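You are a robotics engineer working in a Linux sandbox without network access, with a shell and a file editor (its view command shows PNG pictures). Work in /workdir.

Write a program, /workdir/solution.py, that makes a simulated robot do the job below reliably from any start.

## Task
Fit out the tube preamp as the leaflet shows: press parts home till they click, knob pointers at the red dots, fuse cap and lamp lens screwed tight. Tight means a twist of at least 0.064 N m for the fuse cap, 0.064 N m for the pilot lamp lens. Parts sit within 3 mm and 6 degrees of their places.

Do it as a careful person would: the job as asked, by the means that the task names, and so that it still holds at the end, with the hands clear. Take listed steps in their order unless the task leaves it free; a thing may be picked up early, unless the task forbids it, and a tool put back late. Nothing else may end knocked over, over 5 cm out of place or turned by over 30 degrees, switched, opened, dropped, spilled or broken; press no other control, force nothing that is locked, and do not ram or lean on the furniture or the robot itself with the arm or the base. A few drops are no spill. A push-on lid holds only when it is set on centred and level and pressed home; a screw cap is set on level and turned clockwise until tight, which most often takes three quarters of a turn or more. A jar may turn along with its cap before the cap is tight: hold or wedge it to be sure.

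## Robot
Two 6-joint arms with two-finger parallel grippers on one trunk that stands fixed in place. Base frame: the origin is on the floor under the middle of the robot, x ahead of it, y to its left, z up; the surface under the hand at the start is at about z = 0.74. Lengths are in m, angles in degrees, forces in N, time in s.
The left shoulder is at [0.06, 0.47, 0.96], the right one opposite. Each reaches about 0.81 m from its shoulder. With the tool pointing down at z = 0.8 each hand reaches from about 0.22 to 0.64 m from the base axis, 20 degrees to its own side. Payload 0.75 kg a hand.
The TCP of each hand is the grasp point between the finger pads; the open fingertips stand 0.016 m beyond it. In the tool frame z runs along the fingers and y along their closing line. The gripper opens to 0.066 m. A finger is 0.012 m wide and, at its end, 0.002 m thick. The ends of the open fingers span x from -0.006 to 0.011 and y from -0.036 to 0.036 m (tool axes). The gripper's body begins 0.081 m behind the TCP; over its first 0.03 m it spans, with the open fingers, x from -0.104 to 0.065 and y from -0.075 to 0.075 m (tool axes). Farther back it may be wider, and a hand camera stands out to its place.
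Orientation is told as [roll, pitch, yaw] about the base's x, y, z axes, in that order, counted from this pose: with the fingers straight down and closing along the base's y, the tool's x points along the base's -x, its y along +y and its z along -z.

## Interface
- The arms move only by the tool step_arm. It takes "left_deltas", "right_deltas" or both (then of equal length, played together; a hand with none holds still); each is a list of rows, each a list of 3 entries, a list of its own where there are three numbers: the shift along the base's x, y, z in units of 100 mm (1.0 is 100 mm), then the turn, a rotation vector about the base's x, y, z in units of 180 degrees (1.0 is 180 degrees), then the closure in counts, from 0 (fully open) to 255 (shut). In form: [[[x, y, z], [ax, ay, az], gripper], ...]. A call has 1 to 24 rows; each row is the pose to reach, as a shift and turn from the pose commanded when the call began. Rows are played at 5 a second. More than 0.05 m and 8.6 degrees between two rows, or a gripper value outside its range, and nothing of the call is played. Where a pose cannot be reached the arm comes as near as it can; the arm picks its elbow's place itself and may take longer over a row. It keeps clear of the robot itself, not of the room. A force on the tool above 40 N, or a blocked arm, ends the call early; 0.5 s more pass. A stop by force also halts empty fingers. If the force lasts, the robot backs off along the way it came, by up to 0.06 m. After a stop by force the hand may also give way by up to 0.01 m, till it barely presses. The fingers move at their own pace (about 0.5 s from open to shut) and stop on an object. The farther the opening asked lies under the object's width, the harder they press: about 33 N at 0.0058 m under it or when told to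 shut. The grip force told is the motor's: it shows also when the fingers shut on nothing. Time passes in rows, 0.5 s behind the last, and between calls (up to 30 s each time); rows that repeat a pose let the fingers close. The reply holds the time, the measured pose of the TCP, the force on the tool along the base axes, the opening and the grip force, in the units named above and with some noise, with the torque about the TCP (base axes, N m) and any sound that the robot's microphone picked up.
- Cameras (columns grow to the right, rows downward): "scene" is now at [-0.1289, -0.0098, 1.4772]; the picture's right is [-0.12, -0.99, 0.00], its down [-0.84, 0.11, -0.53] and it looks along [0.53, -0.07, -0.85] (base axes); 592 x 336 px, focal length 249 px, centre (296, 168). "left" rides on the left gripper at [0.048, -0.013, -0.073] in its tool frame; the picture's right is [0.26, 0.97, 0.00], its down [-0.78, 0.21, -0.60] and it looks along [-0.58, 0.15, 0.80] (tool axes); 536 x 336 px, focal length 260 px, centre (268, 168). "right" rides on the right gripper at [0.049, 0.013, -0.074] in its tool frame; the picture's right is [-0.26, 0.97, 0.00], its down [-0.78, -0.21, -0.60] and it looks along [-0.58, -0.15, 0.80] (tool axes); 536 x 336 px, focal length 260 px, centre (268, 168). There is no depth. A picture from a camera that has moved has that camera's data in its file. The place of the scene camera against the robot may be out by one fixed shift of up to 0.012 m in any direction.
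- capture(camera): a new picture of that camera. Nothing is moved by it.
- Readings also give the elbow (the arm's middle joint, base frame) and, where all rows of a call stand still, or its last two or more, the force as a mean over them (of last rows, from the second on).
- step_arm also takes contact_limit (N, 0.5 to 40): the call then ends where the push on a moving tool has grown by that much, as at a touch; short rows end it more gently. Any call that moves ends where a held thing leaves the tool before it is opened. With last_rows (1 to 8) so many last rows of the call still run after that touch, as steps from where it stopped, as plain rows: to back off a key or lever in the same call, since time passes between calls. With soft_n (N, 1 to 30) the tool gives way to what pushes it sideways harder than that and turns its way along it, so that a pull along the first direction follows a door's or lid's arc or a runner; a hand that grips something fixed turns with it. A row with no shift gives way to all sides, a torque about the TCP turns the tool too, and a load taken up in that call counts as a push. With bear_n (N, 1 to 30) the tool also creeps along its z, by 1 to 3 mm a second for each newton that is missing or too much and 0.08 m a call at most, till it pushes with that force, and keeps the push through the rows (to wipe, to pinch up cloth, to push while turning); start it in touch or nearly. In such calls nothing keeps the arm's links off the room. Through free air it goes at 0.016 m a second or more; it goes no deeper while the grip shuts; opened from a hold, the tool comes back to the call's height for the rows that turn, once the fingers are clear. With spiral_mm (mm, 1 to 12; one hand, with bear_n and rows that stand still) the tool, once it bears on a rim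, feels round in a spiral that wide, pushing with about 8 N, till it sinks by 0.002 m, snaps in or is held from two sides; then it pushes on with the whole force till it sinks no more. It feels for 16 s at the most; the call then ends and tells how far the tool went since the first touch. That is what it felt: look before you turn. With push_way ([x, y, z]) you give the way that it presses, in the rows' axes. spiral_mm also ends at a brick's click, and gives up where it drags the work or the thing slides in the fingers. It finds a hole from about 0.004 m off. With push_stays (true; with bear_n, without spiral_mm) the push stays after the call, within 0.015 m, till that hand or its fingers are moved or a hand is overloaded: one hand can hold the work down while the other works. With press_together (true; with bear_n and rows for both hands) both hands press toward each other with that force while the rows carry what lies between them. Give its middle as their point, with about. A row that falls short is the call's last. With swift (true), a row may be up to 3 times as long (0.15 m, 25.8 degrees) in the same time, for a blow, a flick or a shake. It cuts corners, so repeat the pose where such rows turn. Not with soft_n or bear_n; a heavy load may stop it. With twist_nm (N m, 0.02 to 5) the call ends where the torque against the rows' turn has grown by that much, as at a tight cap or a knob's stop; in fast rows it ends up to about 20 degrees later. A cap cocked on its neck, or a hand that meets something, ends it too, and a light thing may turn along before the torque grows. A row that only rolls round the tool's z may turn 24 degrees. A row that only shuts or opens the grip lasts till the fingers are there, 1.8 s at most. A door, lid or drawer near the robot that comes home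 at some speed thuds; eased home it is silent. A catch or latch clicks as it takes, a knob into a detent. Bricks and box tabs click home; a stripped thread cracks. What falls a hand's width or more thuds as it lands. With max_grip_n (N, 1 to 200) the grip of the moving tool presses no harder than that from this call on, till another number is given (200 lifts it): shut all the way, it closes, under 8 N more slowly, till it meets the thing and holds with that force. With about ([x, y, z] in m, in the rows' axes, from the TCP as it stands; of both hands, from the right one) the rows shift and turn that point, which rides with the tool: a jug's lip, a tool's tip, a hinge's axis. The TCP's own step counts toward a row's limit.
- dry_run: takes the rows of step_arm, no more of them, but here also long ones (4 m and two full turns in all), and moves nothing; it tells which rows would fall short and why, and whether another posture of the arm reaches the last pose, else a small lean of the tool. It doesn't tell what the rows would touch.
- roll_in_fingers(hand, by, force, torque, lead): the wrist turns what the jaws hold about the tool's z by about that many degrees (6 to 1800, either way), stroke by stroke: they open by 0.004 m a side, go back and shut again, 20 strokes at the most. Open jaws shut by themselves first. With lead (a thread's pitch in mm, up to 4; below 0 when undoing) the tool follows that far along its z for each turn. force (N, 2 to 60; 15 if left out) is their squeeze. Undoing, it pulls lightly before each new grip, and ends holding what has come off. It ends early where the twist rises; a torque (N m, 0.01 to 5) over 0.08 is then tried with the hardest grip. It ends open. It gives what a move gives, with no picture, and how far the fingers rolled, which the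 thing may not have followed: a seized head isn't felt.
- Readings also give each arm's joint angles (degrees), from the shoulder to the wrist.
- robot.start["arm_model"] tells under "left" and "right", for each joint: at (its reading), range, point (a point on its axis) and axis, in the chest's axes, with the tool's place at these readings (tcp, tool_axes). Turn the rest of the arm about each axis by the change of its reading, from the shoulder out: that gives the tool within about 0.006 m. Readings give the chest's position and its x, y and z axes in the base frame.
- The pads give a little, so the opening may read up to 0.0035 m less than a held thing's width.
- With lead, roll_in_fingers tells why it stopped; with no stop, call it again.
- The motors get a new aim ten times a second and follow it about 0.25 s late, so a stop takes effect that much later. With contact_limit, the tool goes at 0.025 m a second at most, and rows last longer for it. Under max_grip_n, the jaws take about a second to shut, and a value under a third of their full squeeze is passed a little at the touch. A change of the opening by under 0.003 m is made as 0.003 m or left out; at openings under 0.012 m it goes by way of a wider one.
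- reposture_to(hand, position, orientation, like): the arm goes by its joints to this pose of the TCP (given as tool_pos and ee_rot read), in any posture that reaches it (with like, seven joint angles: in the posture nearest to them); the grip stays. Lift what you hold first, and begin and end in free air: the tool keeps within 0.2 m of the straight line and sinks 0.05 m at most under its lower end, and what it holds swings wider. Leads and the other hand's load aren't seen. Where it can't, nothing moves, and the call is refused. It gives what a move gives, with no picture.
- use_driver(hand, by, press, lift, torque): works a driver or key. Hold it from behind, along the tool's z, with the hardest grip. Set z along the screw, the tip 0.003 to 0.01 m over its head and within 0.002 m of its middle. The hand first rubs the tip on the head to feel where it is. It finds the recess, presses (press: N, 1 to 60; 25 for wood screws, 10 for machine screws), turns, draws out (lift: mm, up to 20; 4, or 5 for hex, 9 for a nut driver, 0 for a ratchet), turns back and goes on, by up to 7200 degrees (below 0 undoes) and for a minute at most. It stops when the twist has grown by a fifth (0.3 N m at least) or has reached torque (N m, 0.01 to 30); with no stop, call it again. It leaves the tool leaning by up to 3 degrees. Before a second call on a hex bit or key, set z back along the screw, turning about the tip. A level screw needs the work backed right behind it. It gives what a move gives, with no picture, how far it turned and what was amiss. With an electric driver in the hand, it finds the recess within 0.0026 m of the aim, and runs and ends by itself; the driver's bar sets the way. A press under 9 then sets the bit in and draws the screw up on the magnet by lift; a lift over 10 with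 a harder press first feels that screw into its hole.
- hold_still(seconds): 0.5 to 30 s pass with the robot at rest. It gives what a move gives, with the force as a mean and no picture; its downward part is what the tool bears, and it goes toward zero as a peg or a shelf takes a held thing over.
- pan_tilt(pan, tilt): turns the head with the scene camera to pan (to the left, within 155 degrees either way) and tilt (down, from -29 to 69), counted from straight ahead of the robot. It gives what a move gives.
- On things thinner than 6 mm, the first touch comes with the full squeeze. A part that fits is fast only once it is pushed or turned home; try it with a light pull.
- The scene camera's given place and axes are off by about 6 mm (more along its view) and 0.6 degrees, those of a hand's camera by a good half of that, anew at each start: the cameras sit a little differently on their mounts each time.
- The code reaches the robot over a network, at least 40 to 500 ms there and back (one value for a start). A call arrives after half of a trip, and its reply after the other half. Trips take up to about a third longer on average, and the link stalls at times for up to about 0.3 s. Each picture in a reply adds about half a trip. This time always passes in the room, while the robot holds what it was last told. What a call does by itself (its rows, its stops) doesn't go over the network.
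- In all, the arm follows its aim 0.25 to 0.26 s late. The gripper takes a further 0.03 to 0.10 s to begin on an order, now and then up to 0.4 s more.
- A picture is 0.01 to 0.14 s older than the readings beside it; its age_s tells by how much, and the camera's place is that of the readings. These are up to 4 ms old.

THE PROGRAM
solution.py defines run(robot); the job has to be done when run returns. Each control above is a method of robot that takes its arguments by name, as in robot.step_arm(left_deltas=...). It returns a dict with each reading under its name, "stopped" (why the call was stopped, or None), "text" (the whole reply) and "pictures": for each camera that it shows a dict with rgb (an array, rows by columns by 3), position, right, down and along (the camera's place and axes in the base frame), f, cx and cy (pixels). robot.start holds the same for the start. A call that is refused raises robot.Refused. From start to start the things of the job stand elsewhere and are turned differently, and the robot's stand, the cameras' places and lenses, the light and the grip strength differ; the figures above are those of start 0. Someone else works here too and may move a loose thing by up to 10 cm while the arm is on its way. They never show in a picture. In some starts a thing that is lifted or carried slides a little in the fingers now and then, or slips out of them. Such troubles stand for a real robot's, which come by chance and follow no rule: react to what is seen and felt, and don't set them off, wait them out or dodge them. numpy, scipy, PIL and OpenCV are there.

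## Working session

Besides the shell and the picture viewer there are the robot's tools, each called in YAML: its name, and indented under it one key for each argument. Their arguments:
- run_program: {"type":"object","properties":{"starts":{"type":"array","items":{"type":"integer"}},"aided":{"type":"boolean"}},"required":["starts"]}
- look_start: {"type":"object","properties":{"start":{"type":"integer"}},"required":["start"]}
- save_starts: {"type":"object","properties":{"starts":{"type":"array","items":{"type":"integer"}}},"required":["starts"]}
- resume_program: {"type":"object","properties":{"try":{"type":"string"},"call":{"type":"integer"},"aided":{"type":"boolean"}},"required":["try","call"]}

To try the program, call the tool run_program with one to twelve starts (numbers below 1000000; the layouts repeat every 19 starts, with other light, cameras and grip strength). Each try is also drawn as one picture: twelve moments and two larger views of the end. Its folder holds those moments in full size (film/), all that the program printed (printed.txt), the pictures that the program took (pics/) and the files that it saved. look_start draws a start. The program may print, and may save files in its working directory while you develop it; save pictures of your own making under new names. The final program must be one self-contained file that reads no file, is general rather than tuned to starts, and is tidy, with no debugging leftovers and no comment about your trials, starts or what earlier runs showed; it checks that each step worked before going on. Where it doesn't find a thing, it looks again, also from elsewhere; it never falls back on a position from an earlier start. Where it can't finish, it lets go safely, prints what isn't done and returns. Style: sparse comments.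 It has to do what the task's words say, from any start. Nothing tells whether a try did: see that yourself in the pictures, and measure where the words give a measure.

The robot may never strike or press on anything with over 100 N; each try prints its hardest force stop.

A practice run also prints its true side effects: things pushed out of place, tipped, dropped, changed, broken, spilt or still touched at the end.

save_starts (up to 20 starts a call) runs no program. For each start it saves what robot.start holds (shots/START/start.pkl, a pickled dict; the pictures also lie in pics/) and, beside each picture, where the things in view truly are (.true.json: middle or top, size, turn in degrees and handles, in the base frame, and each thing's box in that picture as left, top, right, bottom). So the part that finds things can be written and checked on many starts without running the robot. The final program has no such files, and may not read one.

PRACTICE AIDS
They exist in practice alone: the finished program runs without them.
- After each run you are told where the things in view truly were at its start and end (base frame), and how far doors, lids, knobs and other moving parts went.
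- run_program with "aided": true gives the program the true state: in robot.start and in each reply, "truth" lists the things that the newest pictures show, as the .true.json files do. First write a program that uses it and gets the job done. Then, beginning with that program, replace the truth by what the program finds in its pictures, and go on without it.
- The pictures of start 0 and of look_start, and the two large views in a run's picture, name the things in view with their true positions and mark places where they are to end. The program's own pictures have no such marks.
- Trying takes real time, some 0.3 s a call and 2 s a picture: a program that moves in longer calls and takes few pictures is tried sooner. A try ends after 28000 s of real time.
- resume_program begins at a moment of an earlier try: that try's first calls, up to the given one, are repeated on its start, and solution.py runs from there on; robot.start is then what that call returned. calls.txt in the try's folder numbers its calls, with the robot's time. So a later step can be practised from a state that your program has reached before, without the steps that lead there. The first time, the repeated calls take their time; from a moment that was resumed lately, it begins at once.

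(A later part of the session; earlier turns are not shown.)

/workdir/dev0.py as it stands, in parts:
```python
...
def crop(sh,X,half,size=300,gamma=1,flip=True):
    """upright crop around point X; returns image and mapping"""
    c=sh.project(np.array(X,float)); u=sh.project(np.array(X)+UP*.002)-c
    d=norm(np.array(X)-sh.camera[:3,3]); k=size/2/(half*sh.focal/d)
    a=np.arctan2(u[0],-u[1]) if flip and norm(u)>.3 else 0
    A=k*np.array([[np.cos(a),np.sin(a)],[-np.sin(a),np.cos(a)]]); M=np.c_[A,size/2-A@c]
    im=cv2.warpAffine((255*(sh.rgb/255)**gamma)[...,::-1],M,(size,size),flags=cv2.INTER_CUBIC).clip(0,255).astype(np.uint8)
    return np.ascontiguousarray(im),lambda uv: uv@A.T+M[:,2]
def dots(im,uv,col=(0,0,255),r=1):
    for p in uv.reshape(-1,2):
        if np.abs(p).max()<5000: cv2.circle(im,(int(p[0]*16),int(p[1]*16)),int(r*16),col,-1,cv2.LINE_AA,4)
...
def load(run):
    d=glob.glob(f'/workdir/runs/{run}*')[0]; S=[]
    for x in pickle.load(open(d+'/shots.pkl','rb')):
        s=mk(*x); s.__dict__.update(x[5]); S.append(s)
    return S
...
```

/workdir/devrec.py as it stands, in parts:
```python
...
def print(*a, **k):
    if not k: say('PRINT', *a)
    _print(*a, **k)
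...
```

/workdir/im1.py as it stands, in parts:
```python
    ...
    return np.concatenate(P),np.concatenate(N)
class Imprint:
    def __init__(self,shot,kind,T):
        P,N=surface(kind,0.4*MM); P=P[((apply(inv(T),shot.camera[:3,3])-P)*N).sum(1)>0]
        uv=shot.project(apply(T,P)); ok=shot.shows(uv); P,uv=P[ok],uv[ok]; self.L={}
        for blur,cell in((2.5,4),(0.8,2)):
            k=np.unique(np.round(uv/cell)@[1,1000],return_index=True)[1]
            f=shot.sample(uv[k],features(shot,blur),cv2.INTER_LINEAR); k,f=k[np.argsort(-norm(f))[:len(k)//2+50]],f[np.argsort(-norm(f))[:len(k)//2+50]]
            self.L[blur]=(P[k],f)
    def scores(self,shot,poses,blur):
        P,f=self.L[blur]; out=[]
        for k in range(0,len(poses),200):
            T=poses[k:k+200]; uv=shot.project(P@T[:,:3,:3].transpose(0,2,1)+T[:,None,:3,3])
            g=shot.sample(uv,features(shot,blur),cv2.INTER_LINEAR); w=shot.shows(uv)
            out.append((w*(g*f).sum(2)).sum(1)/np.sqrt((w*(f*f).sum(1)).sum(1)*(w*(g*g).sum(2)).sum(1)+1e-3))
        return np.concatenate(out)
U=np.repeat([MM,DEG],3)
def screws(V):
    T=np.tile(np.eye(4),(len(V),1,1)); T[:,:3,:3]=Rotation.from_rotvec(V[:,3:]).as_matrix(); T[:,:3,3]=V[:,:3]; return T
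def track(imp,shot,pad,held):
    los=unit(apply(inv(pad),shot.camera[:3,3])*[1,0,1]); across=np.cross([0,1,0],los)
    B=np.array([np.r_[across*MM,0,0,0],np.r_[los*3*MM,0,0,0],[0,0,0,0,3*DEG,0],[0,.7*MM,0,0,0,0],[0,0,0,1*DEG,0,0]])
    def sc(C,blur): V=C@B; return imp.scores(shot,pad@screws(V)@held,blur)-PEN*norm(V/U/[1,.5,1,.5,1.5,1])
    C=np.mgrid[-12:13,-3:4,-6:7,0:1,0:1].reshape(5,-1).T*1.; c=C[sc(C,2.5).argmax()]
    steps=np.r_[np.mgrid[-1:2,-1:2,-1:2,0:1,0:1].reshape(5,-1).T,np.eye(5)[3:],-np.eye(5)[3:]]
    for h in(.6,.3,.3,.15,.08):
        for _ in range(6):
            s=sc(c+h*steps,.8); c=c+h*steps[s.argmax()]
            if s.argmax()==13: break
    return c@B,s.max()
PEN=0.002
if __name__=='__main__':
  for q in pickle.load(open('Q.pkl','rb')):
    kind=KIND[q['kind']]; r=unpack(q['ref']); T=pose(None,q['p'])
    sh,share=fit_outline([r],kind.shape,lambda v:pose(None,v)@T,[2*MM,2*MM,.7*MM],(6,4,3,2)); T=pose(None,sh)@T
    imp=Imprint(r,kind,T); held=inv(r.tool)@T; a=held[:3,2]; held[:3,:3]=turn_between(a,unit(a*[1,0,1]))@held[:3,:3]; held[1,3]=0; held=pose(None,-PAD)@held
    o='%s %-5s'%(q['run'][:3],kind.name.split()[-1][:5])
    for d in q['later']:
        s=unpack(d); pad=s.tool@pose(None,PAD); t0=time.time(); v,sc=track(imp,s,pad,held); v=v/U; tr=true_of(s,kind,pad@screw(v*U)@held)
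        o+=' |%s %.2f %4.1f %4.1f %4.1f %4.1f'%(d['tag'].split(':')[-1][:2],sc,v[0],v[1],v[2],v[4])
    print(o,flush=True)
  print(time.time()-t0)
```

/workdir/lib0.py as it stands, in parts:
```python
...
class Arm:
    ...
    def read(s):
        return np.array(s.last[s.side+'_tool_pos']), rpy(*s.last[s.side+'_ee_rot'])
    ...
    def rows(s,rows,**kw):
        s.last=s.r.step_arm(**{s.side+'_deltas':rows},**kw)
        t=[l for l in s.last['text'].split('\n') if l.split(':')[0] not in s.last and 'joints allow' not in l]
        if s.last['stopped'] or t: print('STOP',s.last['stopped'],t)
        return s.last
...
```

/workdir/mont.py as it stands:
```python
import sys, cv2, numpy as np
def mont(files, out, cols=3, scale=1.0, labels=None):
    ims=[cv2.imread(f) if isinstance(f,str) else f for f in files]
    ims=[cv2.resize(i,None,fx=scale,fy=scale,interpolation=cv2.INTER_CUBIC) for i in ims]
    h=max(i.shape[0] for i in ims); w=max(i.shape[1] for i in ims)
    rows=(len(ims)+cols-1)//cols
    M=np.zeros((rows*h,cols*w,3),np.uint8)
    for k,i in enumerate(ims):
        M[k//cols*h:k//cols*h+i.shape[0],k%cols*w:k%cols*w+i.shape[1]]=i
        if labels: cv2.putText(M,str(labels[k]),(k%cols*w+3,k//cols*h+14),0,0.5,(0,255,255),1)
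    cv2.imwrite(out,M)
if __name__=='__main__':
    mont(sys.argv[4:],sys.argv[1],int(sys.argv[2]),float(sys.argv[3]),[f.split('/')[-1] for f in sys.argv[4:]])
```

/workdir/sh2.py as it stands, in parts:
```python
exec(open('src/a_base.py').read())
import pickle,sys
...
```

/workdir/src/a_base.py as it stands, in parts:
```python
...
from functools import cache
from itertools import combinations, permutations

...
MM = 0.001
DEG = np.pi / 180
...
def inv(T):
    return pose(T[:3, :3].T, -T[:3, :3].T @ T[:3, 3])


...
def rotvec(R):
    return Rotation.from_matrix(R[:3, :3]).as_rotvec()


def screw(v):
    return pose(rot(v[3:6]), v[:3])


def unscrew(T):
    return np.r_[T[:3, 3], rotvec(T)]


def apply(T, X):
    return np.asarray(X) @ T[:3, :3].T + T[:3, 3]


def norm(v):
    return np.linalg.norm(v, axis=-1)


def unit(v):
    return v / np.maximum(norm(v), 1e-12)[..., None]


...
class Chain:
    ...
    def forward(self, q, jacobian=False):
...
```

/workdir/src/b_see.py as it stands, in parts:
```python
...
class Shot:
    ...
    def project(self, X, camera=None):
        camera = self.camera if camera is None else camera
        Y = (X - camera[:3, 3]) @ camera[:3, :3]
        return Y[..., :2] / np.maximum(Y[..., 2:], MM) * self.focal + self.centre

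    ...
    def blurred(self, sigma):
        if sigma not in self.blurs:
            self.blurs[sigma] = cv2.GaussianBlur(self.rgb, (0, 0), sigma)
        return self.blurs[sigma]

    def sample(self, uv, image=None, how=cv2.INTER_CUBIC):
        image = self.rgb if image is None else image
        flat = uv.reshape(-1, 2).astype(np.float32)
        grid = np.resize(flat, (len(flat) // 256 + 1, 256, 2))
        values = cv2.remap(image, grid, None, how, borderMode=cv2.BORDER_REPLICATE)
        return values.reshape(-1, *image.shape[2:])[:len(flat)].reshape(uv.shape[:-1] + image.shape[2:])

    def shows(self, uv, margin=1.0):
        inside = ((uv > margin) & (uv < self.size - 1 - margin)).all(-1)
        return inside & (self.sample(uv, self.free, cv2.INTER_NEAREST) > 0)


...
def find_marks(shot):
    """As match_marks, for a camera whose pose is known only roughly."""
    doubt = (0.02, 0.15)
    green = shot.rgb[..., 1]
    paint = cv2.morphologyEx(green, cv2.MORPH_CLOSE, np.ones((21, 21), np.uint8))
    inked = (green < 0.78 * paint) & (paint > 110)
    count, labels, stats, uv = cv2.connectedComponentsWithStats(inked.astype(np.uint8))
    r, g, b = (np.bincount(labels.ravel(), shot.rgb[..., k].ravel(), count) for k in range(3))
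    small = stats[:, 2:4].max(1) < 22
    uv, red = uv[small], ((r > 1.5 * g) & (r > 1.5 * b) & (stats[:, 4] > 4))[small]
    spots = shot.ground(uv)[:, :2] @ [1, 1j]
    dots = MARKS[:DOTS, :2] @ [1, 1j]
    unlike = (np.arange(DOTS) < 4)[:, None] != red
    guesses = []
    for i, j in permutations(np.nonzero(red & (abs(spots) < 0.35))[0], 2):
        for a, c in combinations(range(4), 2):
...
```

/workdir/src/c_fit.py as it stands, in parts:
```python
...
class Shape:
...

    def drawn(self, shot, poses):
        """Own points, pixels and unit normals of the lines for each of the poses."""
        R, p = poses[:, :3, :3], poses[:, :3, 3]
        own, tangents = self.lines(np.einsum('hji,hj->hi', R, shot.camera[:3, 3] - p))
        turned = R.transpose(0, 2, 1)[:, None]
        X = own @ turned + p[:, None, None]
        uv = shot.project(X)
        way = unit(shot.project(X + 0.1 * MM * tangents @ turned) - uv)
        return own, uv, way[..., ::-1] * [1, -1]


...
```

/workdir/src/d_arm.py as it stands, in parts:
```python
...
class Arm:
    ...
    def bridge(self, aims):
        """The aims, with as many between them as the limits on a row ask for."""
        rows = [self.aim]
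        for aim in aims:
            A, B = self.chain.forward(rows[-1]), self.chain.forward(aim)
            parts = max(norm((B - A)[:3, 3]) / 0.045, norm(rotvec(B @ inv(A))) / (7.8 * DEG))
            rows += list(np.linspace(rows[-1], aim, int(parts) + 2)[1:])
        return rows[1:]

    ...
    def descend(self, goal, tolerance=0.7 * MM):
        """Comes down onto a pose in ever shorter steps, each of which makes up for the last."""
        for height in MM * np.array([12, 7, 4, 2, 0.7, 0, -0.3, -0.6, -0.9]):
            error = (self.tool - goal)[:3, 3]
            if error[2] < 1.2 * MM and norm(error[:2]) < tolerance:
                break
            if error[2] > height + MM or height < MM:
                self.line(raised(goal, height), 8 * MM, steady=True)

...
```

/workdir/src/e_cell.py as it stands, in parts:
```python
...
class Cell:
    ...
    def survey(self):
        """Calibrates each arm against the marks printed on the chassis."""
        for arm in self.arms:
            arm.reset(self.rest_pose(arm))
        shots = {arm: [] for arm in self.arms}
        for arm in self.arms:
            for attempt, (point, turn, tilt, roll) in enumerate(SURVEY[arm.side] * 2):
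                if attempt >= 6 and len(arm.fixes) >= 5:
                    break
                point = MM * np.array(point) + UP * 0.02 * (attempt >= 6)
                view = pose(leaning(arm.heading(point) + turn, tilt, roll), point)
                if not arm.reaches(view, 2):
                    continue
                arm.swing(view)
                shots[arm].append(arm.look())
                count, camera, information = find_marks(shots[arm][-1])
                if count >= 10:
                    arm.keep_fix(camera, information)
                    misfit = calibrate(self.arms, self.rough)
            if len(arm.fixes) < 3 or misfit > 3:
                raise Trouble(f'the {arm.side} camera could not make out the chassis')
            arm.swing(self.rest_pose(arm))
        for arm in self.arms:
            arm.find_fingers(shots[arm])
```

```bash
cd /workdir; ls runs/011_start5; grep -n -i "cap\|lens\|knob" runs/011_start5/printed.txt | cut -c1-230 | head -90
```

```text
calls.txt
film
film.png
log.pkl
pics
printed.txt
shots.pkl
solution.py
3:===== knob (0, 0) tilt 20 heading 22
7:===== knob (2, 0) tilt 30 heading 45
8:truth ['knob [ -50.  -215.   -50.5] yaw 0 tilt 0']
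12:truth ['knob [-62.   19.   16.5] yaw -1 tilt 1']
13:   [128 knob:down] STOP the right tool went since the first touch: [0.0026, 0.0019, -0.0133] / stopped in row 2 (right hand): it sank and bears again, or is held from two sides; the commanded pose is now the measured one
15:truth ['knob [-61.   20.    2.5] yaw -5 tilt 6']
29:===== cap (0, 0) tilt 0 heading 32
36:   [209 cap:down] STOP the right tool went since the first touch: [0.0006, 0.0009, -0.0051] / stopped in row 2 (right hand): it sank and bears again, or is held from two sides; the commanded pose is now the measured one
63:===== lens (0, 0) tilt 6 heading 32
69:   [370 lens:down] STOP the right tool went since the first touch: [-0.0023, -0.0002, -0.003] / stopped in row 2 (right hand): it sank and bears again, or is held from two sides; the commanded pose is now the measured one
```

```bash
cd /workdir; cat > t2.py <<'E'
from dev0 import *
S=load('011_start5'); ims=[]
for k,X in ((33,(-58,-131,25)),(34,(-58,-131,25)),(42,(-58,-131,30)),(43,(-58,-131,25)),(46,(-58,-131,25)),(58,(-58,-131,25)),(65,(-58,-83,15)),(66,(-58,-83,15)),(67,(-58,-83,12)),(70,(-58,-83,12)),(76,(-58,-83,12)),(82,(-58,-83,12))):
    s=S[k]; im,m=crop(s,np.array(X)*MM,28*MM,390,.6); cv2.putText(im,s.tag,(5,20),0,.6,(0,255,255),2)
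    for z in range(0,41,5):
        way=unit((s.camera[:3,3]-np.array(X)*MM)*[1,1,0]); p=m(s.project(np.array([X[0],X[1],z])*MM+way*10*MM)); dots(im,p,(0,255,0) if z%10 else (0,0,255),1.5)
    ims.append(im)
mont(ims,'v/a.png',4,1)
E
python3 t2.py
```

```text
(no output)
```

View /workdir/v/a.png

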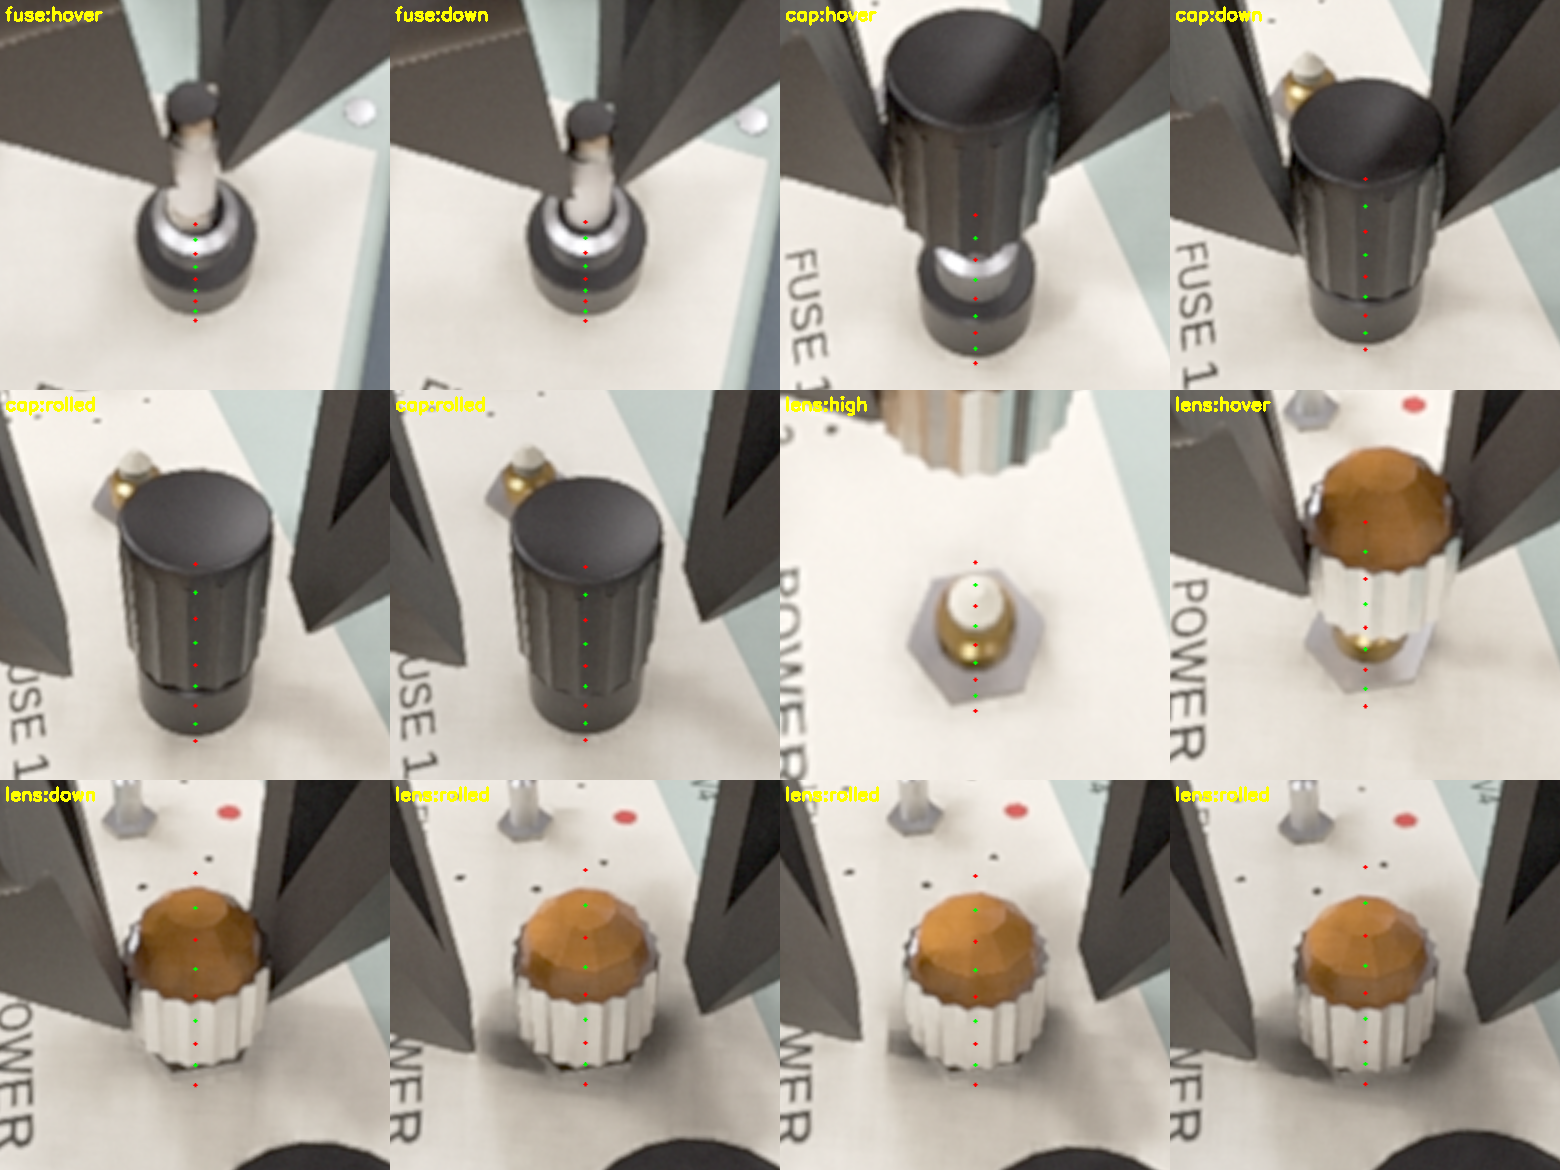

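```bash
cd /workdir; cp -r src src_014; python3 - <<'E'
import re
p='src/a_base.py'; s=open(p).read()
s=s.replace('''def unscrew(T):''','''def screws(V):
    T = np.tile(np.eye(4), (len(V), 1, 1))
    T[:, :3, :3], T[:, :3, 3] = Rotation.from_rotvec(V[:, 3:]).as_matrix(), V[:, :3]
    return T


def unscrew(T):''')
open(p,'w').write(s)

p='src/b_see.py'; s=open(p).read()
s=s.replace('''    def sample(self, uv, image''','''    def grain(self, sigma):
        """Direction of the edges at each pixel, with and without their sense, nearly free of their contrast."""
        if ('grain', sigma) not in self.blurs:
            light = np.log(self.blurred(0.7) + 20)
            slope = cv2.Sobel(light, -1, 1, 0, scale=1 / 8) + 1j * cv2.Sobel(light, -1, 0, 1, scale=1 / 8)
            slope = np.take_along_axis(slope, abs(slope).argmax(2)[..., None], 2)
            way = slope / (abs(slope) + 1e-6)
            grain = np.dstack([way, way ** 2]) * abs(slope) / (abs(slope) + 0.04) * self.free[..., None]
            self.blurs['grain', sigma] = cv2.GaussianBlur(np.float32(np.dstack([grain.real, grain.imag])), (0, 0), sigma)
        return self.blurs['grain', sigma]

    def sample(self, uv, image''')
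open(p,'w').write(s)

p='src/c_fit.py'; s=open(p).read()
s=s.replace('''    def drawn(self, shot, poses):''','''    def skin(self, step=0.4 * MM):
        """Points and normals all over a hull that lies a millimetre outside the solid."""
        corners = np.r_[np.reshape(self.walls, (-1, 2)), [rim[:2] for rim in self.rims]] + [0, 1]
        corners = np.r_[corners, [(corners[:, 0].min(), 0), (corners[:, 0].max() + 1, 0)]]
        hull, points, normals = cv2.convexHull(np.float32(corners))[:, 0] * MM, [], []
        for a, b in zip(hull, np.roll(hull, -1, 0)):
            up, out = unit(b - a)[::-1] * [1, -1]
            for z, r in np.linspace(a, b, int(norm(b - a) / step) + 1, endpoint=False):
                angles = np.linspace(0, 2 * np.pi, int(2 * np.pi * r / step), endpoint=False)
                ring = np.c_[np.cos(angles), np.sin(angles), np.ones(len(angles))]
                points.append(ring * [r, r, z])
                normals.append(ring * [out, out, up])
        return np.concatenate(points), np.concatenate(normals)

    def drawn(self, shot, poses):''')
s+='''

class Imprint:
    """How a part looks from near by, fixed to its surface so that it can be found again in the fingers."""
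    COARSE, FINE = 2.5, 0.8

    def __init__(self, shot, kind, T):
        points, normals = kind.shape.skin()
        uv = shot.project(apply(T, points))
        facing = ((apply(inv(T), shot.camera[:3, 3]) - points) * normals).sum(1) > 0
        points, uv = (a[facing & shot.shows(uv)] for a in (points, uv))
        self.spots = {}
        for blur, cell in ((self.COARSE, 4), (self.FINE, 2)):
            spread = np.unique(np.round(uv / cell) @ [1, 1000], return_index=True)[1]
            grain = shot.sample(uv[spread], shot.grain(blur), cv2.INTER_LINEAR)
            best = np.argsort(-norm(grain))[:len(spread) // 2 + 50]
            self.spots[blur] = points[spread[best]], grain[best]

    def scores(self, shot, poses, blur):
        (points, then), scores = self.spots[blur], []
        for T in np.array_split(poses, len(poses) // 200 + 1):
            uv = shot.project(points @ T[:, :3, :3].transpose(0, 2, 1) + T[:, None, :3, 3])
            now, seen = shot.sample(uv, shot.grain(blur), cv2.INTER_LINEAR), shot.shows(uv)
            both, old, new = ((seen * (a * b).sum(-1)).sum(1) for a, b in ((now, then), (then, then), (now, now)))
            scores.append(both / np.sqrt(old * new + 1e-3))
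        return np.concatenate(scores)

    def track(self, shot, pad, held):
        """Pose of the part against the pads after it has slid or pivoted between them, and how well that fits."""
        sight = unit(apply(inv(pad), shot.camera[:3, 3]) * [1, 0, 1])
        ways = np.array([np.r_[np.cross([0, 1, 0], sight) * MM, 0, 0, 0], np.r_[sight * 3 * MM, 0, 0, 0],
                         [0, 0, 0, 0, 3 * DEG, 0], [0, 0.7 * MM, 0, 0, 0, 0], [0, 0, 0, DEG, 0, 0]])

        def merit(steps, blur):
            V = steps @ ways
            cost = np.c_[V[:, :3] @ held[:3, :3] * [14, 14, 3], V[:, 3:] * [0.7, 0.25, 0]]
            return self.scores(shot, pad @ screws(V) @ held, blur) - norm(cost)

        steps = np.mgrid[-14:15, -4:5, -7:8, 0:1, 0:1].reshape(5, -1).T
        best = steps[merit(steps, self.COARSE).argmax()]
        around = np.r_[np.mgrid[-1:2, -1:2, -1:2, 0:1, 0:1].reshape(5, -1).T, np.eye(5)[3:], -np.eye(5)[3:]]
        for size in np.repeat([0.6, 0.3, 0.15, 0.08], 4):
            merits = merit(best + size * around, self.FINE)
            best = best + size * around[merits.argmax()]
        return screw(best @ ways) @ held, merits.max()
'''
open(p,'w').write(s)

p='src/d_arm.py'; s=open(p).read()
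s=s.replace('''            A, B = self.chain.forward(rows[-1]), self.chain.forward(aim)
            parts = max(norm((B - A)[:3, 3]) / 0.045, norm(rotvec(B @ inv(A))) / (7.8 * DEG))
            rows += list(np.linspace(rows[-1], aim, int(parts) + 2)[1:])
        return rows[1:]''','''            for parts in count(1):
                between = np.linspace(rows[-1], aim, parts + 1)
                poses = [self.chain.forward(q) for q in between]
                if all(norm((B - A)[:3, 3]) < 0.047 and norm(rotvec(B @ inv(A))) < 8.1 * DEG
                       for A, B in zip(poses, poses[1:])):
                    break
            rows += list(between[1:])
        return rows[1:]''')
s=s.replace('''            if error[2] < 1.2 * MM and norm(error[:2]) < tolerance:
                break''','''            if error[2] < -2 * MM or (error[2] < 1.2 * MM and norm(error[:2]) < tolerance):
                break''')
open(p,'w').write(s)
p='src/a_base.py'; s=open(p).read()
s=s.replace('from itertools import combinations, permutations','from itertools import combinations, count, permutations')
open(p,'w').write(s)
p='src/b_see.py'; s=open(p).read()
s=s.replace('count, labels, stats, uv = cv2','blobs, labels, stats, uv = cv2').replace('shot.rgb[..., k].ravel(), count)','shot.rgb[..., k].ravel(), blobs)')
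open(p,'w').write(s)
p='src/e_cell.py'; s=open(p).read()
s=s.replace('count, camera, information = find','matches, camera, information = find').replace('if count >= 10','if matches >= 10')
open(p,'w').write(s)
E
grep -n "count" src/*.py | grep -v "kind.count" ; python3 - <<'E'
import pickle
s=pickle.load(open('/workdir/shots/0/start.pkl','rb')); print(s['arm_model']['left']['range'], s['arm_model']['right']['range'])
E
cat tf.py fake.py t.py
```

```text
src/a_base.py:3:from itertools import combinations, count, permutations
src/b_see.py:125:    r, g, b = (np.bincount(labels.ravel(), shot.rgb[..., k].ravel(), blobs) for k in range(3))
src/c_fit.py:69:    image, scores, counts = shot.blurred(blur), [], []
src/c_fit.py:80:        counts.append(seen.sum(1))
src/c_fit.py:81:    return np.concatenate(scores), np.concatenate(counts)
src/c_fit.py:100:    def __init__(self, name, count, radius, height, grip, width, walls, rims, tints, pins=0):
src/c_fit.py:101:        self.name, self.count, self.shape, self.tints = name, count, Shape(walls, rims), np.array(tints, float)
src/d_arm.py:104:            for parts in count(1):
src/g_job.py:57:        count, camera, _ = match_marks(shot, shot.camera, (1.0 * MM, 0.3 * DEG))
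src/g_job.py:58:        self.bias = camera @ inv(shot.camera) if count >= 4 else np.eye(4)
src/g_job.py:235:        return self.arm.heard.count('snap') > self.arm.heard.count('pop')
[[-175.0, 175.0], [-104.0, 70.0], [0.0, 0.0], [2.0, 178.0], [-175.0, 175.0], [-105.0, 126.0], [-175.0, 175.0]] [[-175.0, 175.0], [-104.0, 70.0], [0.0, 0.0], [2.0, 178.0], [-175.0, 175.0], [-105.0, 126.0], [-175.0, 175.0]]
import fake,sys,numpy as np,os
from sf import PL
os.makedirs('/tmp/tf',exist_ok=True); src=open('solution.py').read(); os.chdir('/tmp/tf')
G={}; exec(compile(src,'solution.py','exec'),G); pose=G['pose']
NM=dict(zip('xfmr rect tube shield fuse cap lens gain level'.split(),G['KINDS']))
def survey(s):
    for a in s.arms:
        a.chassis=s.rough=pose(None,(.535,.05,.802)); a.reset(s.rest_pose(a))
    s.parts=[G['Part'](NM[n],pose(None,np.array(p)/1000)) for n in NM for p in PL[n]]
    for a in s.arms:
        s.use(a)
        for target, distance, rise, turn in G['STOCK_VIEWS']: s.view(np.array(target)/1000*[1,a.sign,1],distance/1000,rise,turn); print(s.tool[:3,3])
J=G['Job']; J.survey=survey; G['dump']=lambda:0
J.look=lambda s:None; J.locate=lambda s,p:0
def see(s): s.load.pose=s.tool@s.held; return s.load.pose
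J.see_load=see; J.inspect=lambda s,p,seat: seat.pose
def bear(a,f): a.line(G['raised'](a.tool,-.011)); a.astray=True
G['Arm'].bear=bear; G['Arm'].push=lambda a,f,p:False
r=fake.make(G,2); n=[0]
st=r.step_arm
def step_arm(**k):
    o=st(**k)
    if 'twist_nm' in k:
        n[0]+=1
        if n[0]%4 in(3,0): o['stopped']='tw'
    return o
r.step_arm=step_arm
G['run'](r); print(r.t,r.n)
g=fake.gaps(G,r); print('gap',g.min())
"""kinematic stand-in for the robot: checks row limits and runs the motion code offline"""
import pickle,numpy as np
def make(G,k=2):
    class Fake:
        class Refused(Exception): pass
        def __init__(s):
            s.start=pickle.load(open(f'/workdir/shots/{k}/start.pkl','rb')); s.K={x:G['Chain'](s.start,x) for x in('left','right')}
            s.q={x:s.K[x].zero.copy() for x in s.K}; s.w={x:.066 for x in s.K}; s.t=0; s.n=0; s.trace=[]; s.m={x:s.q[x].copy() for x in s.K}
        def settle(s,x): s.m[x]=np.clip(s.m[x],s.q[x]-G['SAG']-G['PLAY'],s.q[x]-G['SAG']+G['PLAY'])
        def reply(s):
            r=dict(time_s=s.t,text='',stopped=None); s.n+=1
            for x in s.K:
                s.settle(x); q=s.m[x]; T=s.K[x].forward(q)
                r.update({x+'_tool_pos':T[:3,3],x+'_ee_rot':G['Rotation'].from_matrix(T[:3,:3]@G['TOOL_DOWN']).as_euler('xyz',degrees=True),x+'_joint angles':np.degrees(np.insert(q,2,0)),x+'_width':s.w[x],x+'_contact_force':[0,0,0],x+'_torque':[0,0,0]})
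            return r
        def step_arm(s,left_deltas=None,right_deltas=None,**kw):
            for x,rows in(('left',left_deltas),('right',right_deltas)):
                if not rows: continue
                assert len(rows)<=24
                T0=P=s.K[x].forward(s.q[x])
                for d,a,g in rows:
                    T=G['pose'](G['rot'](np.array(a)*np.pi)@T0[:3,:3],T0[:3,3]+np.array(d)/10)
                    assert np.linalg.norm((T-P)[:3,3])<.05 and np.linalg.norm(G['rotvec'](T@G['inv'](P)))<np.radians(8.6) and 0<=g<=255
                    s.q[x]=s.K[x].inverse(T,s.q[x],False); s.settle(x); P=T; s.w[x]=max(.02,.066*(1-g/255)); s.trace.append((dict(s.q),dict(s.w)))
                s.t+=.2*len(rows)+.7
            return s.reply()
        def reposture_to(s,hand,position,orientation,like):
            s.q[hand]=np.radians(like)[[0,1,3,4,5,6]]; s.t+=3; return s.reply()
        def roll_in_fingers(s,**k): return s.reply()
        def capture(s,camera): return s.start
    return Fake()
def hand(G,w):
    F=G['FINGER'].reshape(-1,3); P=[(F+[0,w/2,0])*[1,s,1] for s in(-1,1)]
    P.append([(x,y,z) for x in np.linspace(-.03,.065,5) for y in np.linspace(-.075,.075,7) for z in (-.081,-.111)])
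    P.append([(x,y,z) for x in np.linspace(-.104,-.03,4) for y in (-.03,0,.03) for z in (-.081,-.111)])
    return np.vstack(P)
def gaps(G,r):
    o=[]
    for q,w in r.trace:
        A,B=[G['apply'](r.K[x].forward(q[x]+np.radians([0,1.1,.5,0,.1,0])),hand(G,w[x])) for x in('left','right')]
        o.append(np.linalg.norm(A[:,None]-B[None],axis=2).min())
    return np.array(o)
# offline check of the planner on the nominal layout
from sf import *
import time
st=pickle.load(open('shots/%s/start.pkl'%sys.argv[1],'rb'))
class R: start=st
c=[t for f in glob.glob('shots/%s/pics/*scene.true.json'%sys.argv[1]) for t in json.load(open(f))['things'] if 'chassis' in t['name']][0]
W=pose(rot(UP*(c['yaw']+90)*DEG),(*c['centre'][:2],.802)); print(W[:3,3],c['yaw']+90)
arms=[Arm(R,s,W) for s in('left','right')]
NM=dict(zip('xfmr rect tube shield fuse cap lens gain level'.split(),KINDS))
parts=[Part(NM[n],pose(None,np.array(p)*MM)) for n in NM for p in PL[n]]
def d(move,k,o): return ' '.join('%s h%.0f t%.0f c%.0f' % ((T[:3, 3] / MM).round().astype(int), yaw_of(T[:3, :3] @ TOOL_DOWN), np.arccos(-T[2, 2]) / DEG,merits([T],k.width+GAP,o)[0]) for T in move)
for seat in SEATS:
    k=seat.kind; t=time.time()
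    part=min([p for p in parts if p.kind is k and not p.seated],key=lambda part: min(arm.distance(part.pose[:3, 3]) for arm in arms)); o=[p for p in parts if p is not part]
    for rep in range(2):
        for a in sorted(arms, key=lambda arm: -arm.sign * seat.pose[1, 3]):
            m=plan_move(a,part,seat.at(seat.led),o,k in KEYED,STROKE*(k in SCREWED),40 if k is RECTIFIER else 28)
            if m: break
        if m: print(seat.name,k.name,a.side,d(m,k,o),'%.1fs'%(time.time()-t)); break
        g=pose(None,(-.185,-.05,TABLE)); m=plan_move(arms[1],part,g,o,k in KEYED); print('    relay',d(m,k,o)); part.pose=g
    part.pose=seat.pose; part.seated=True
```

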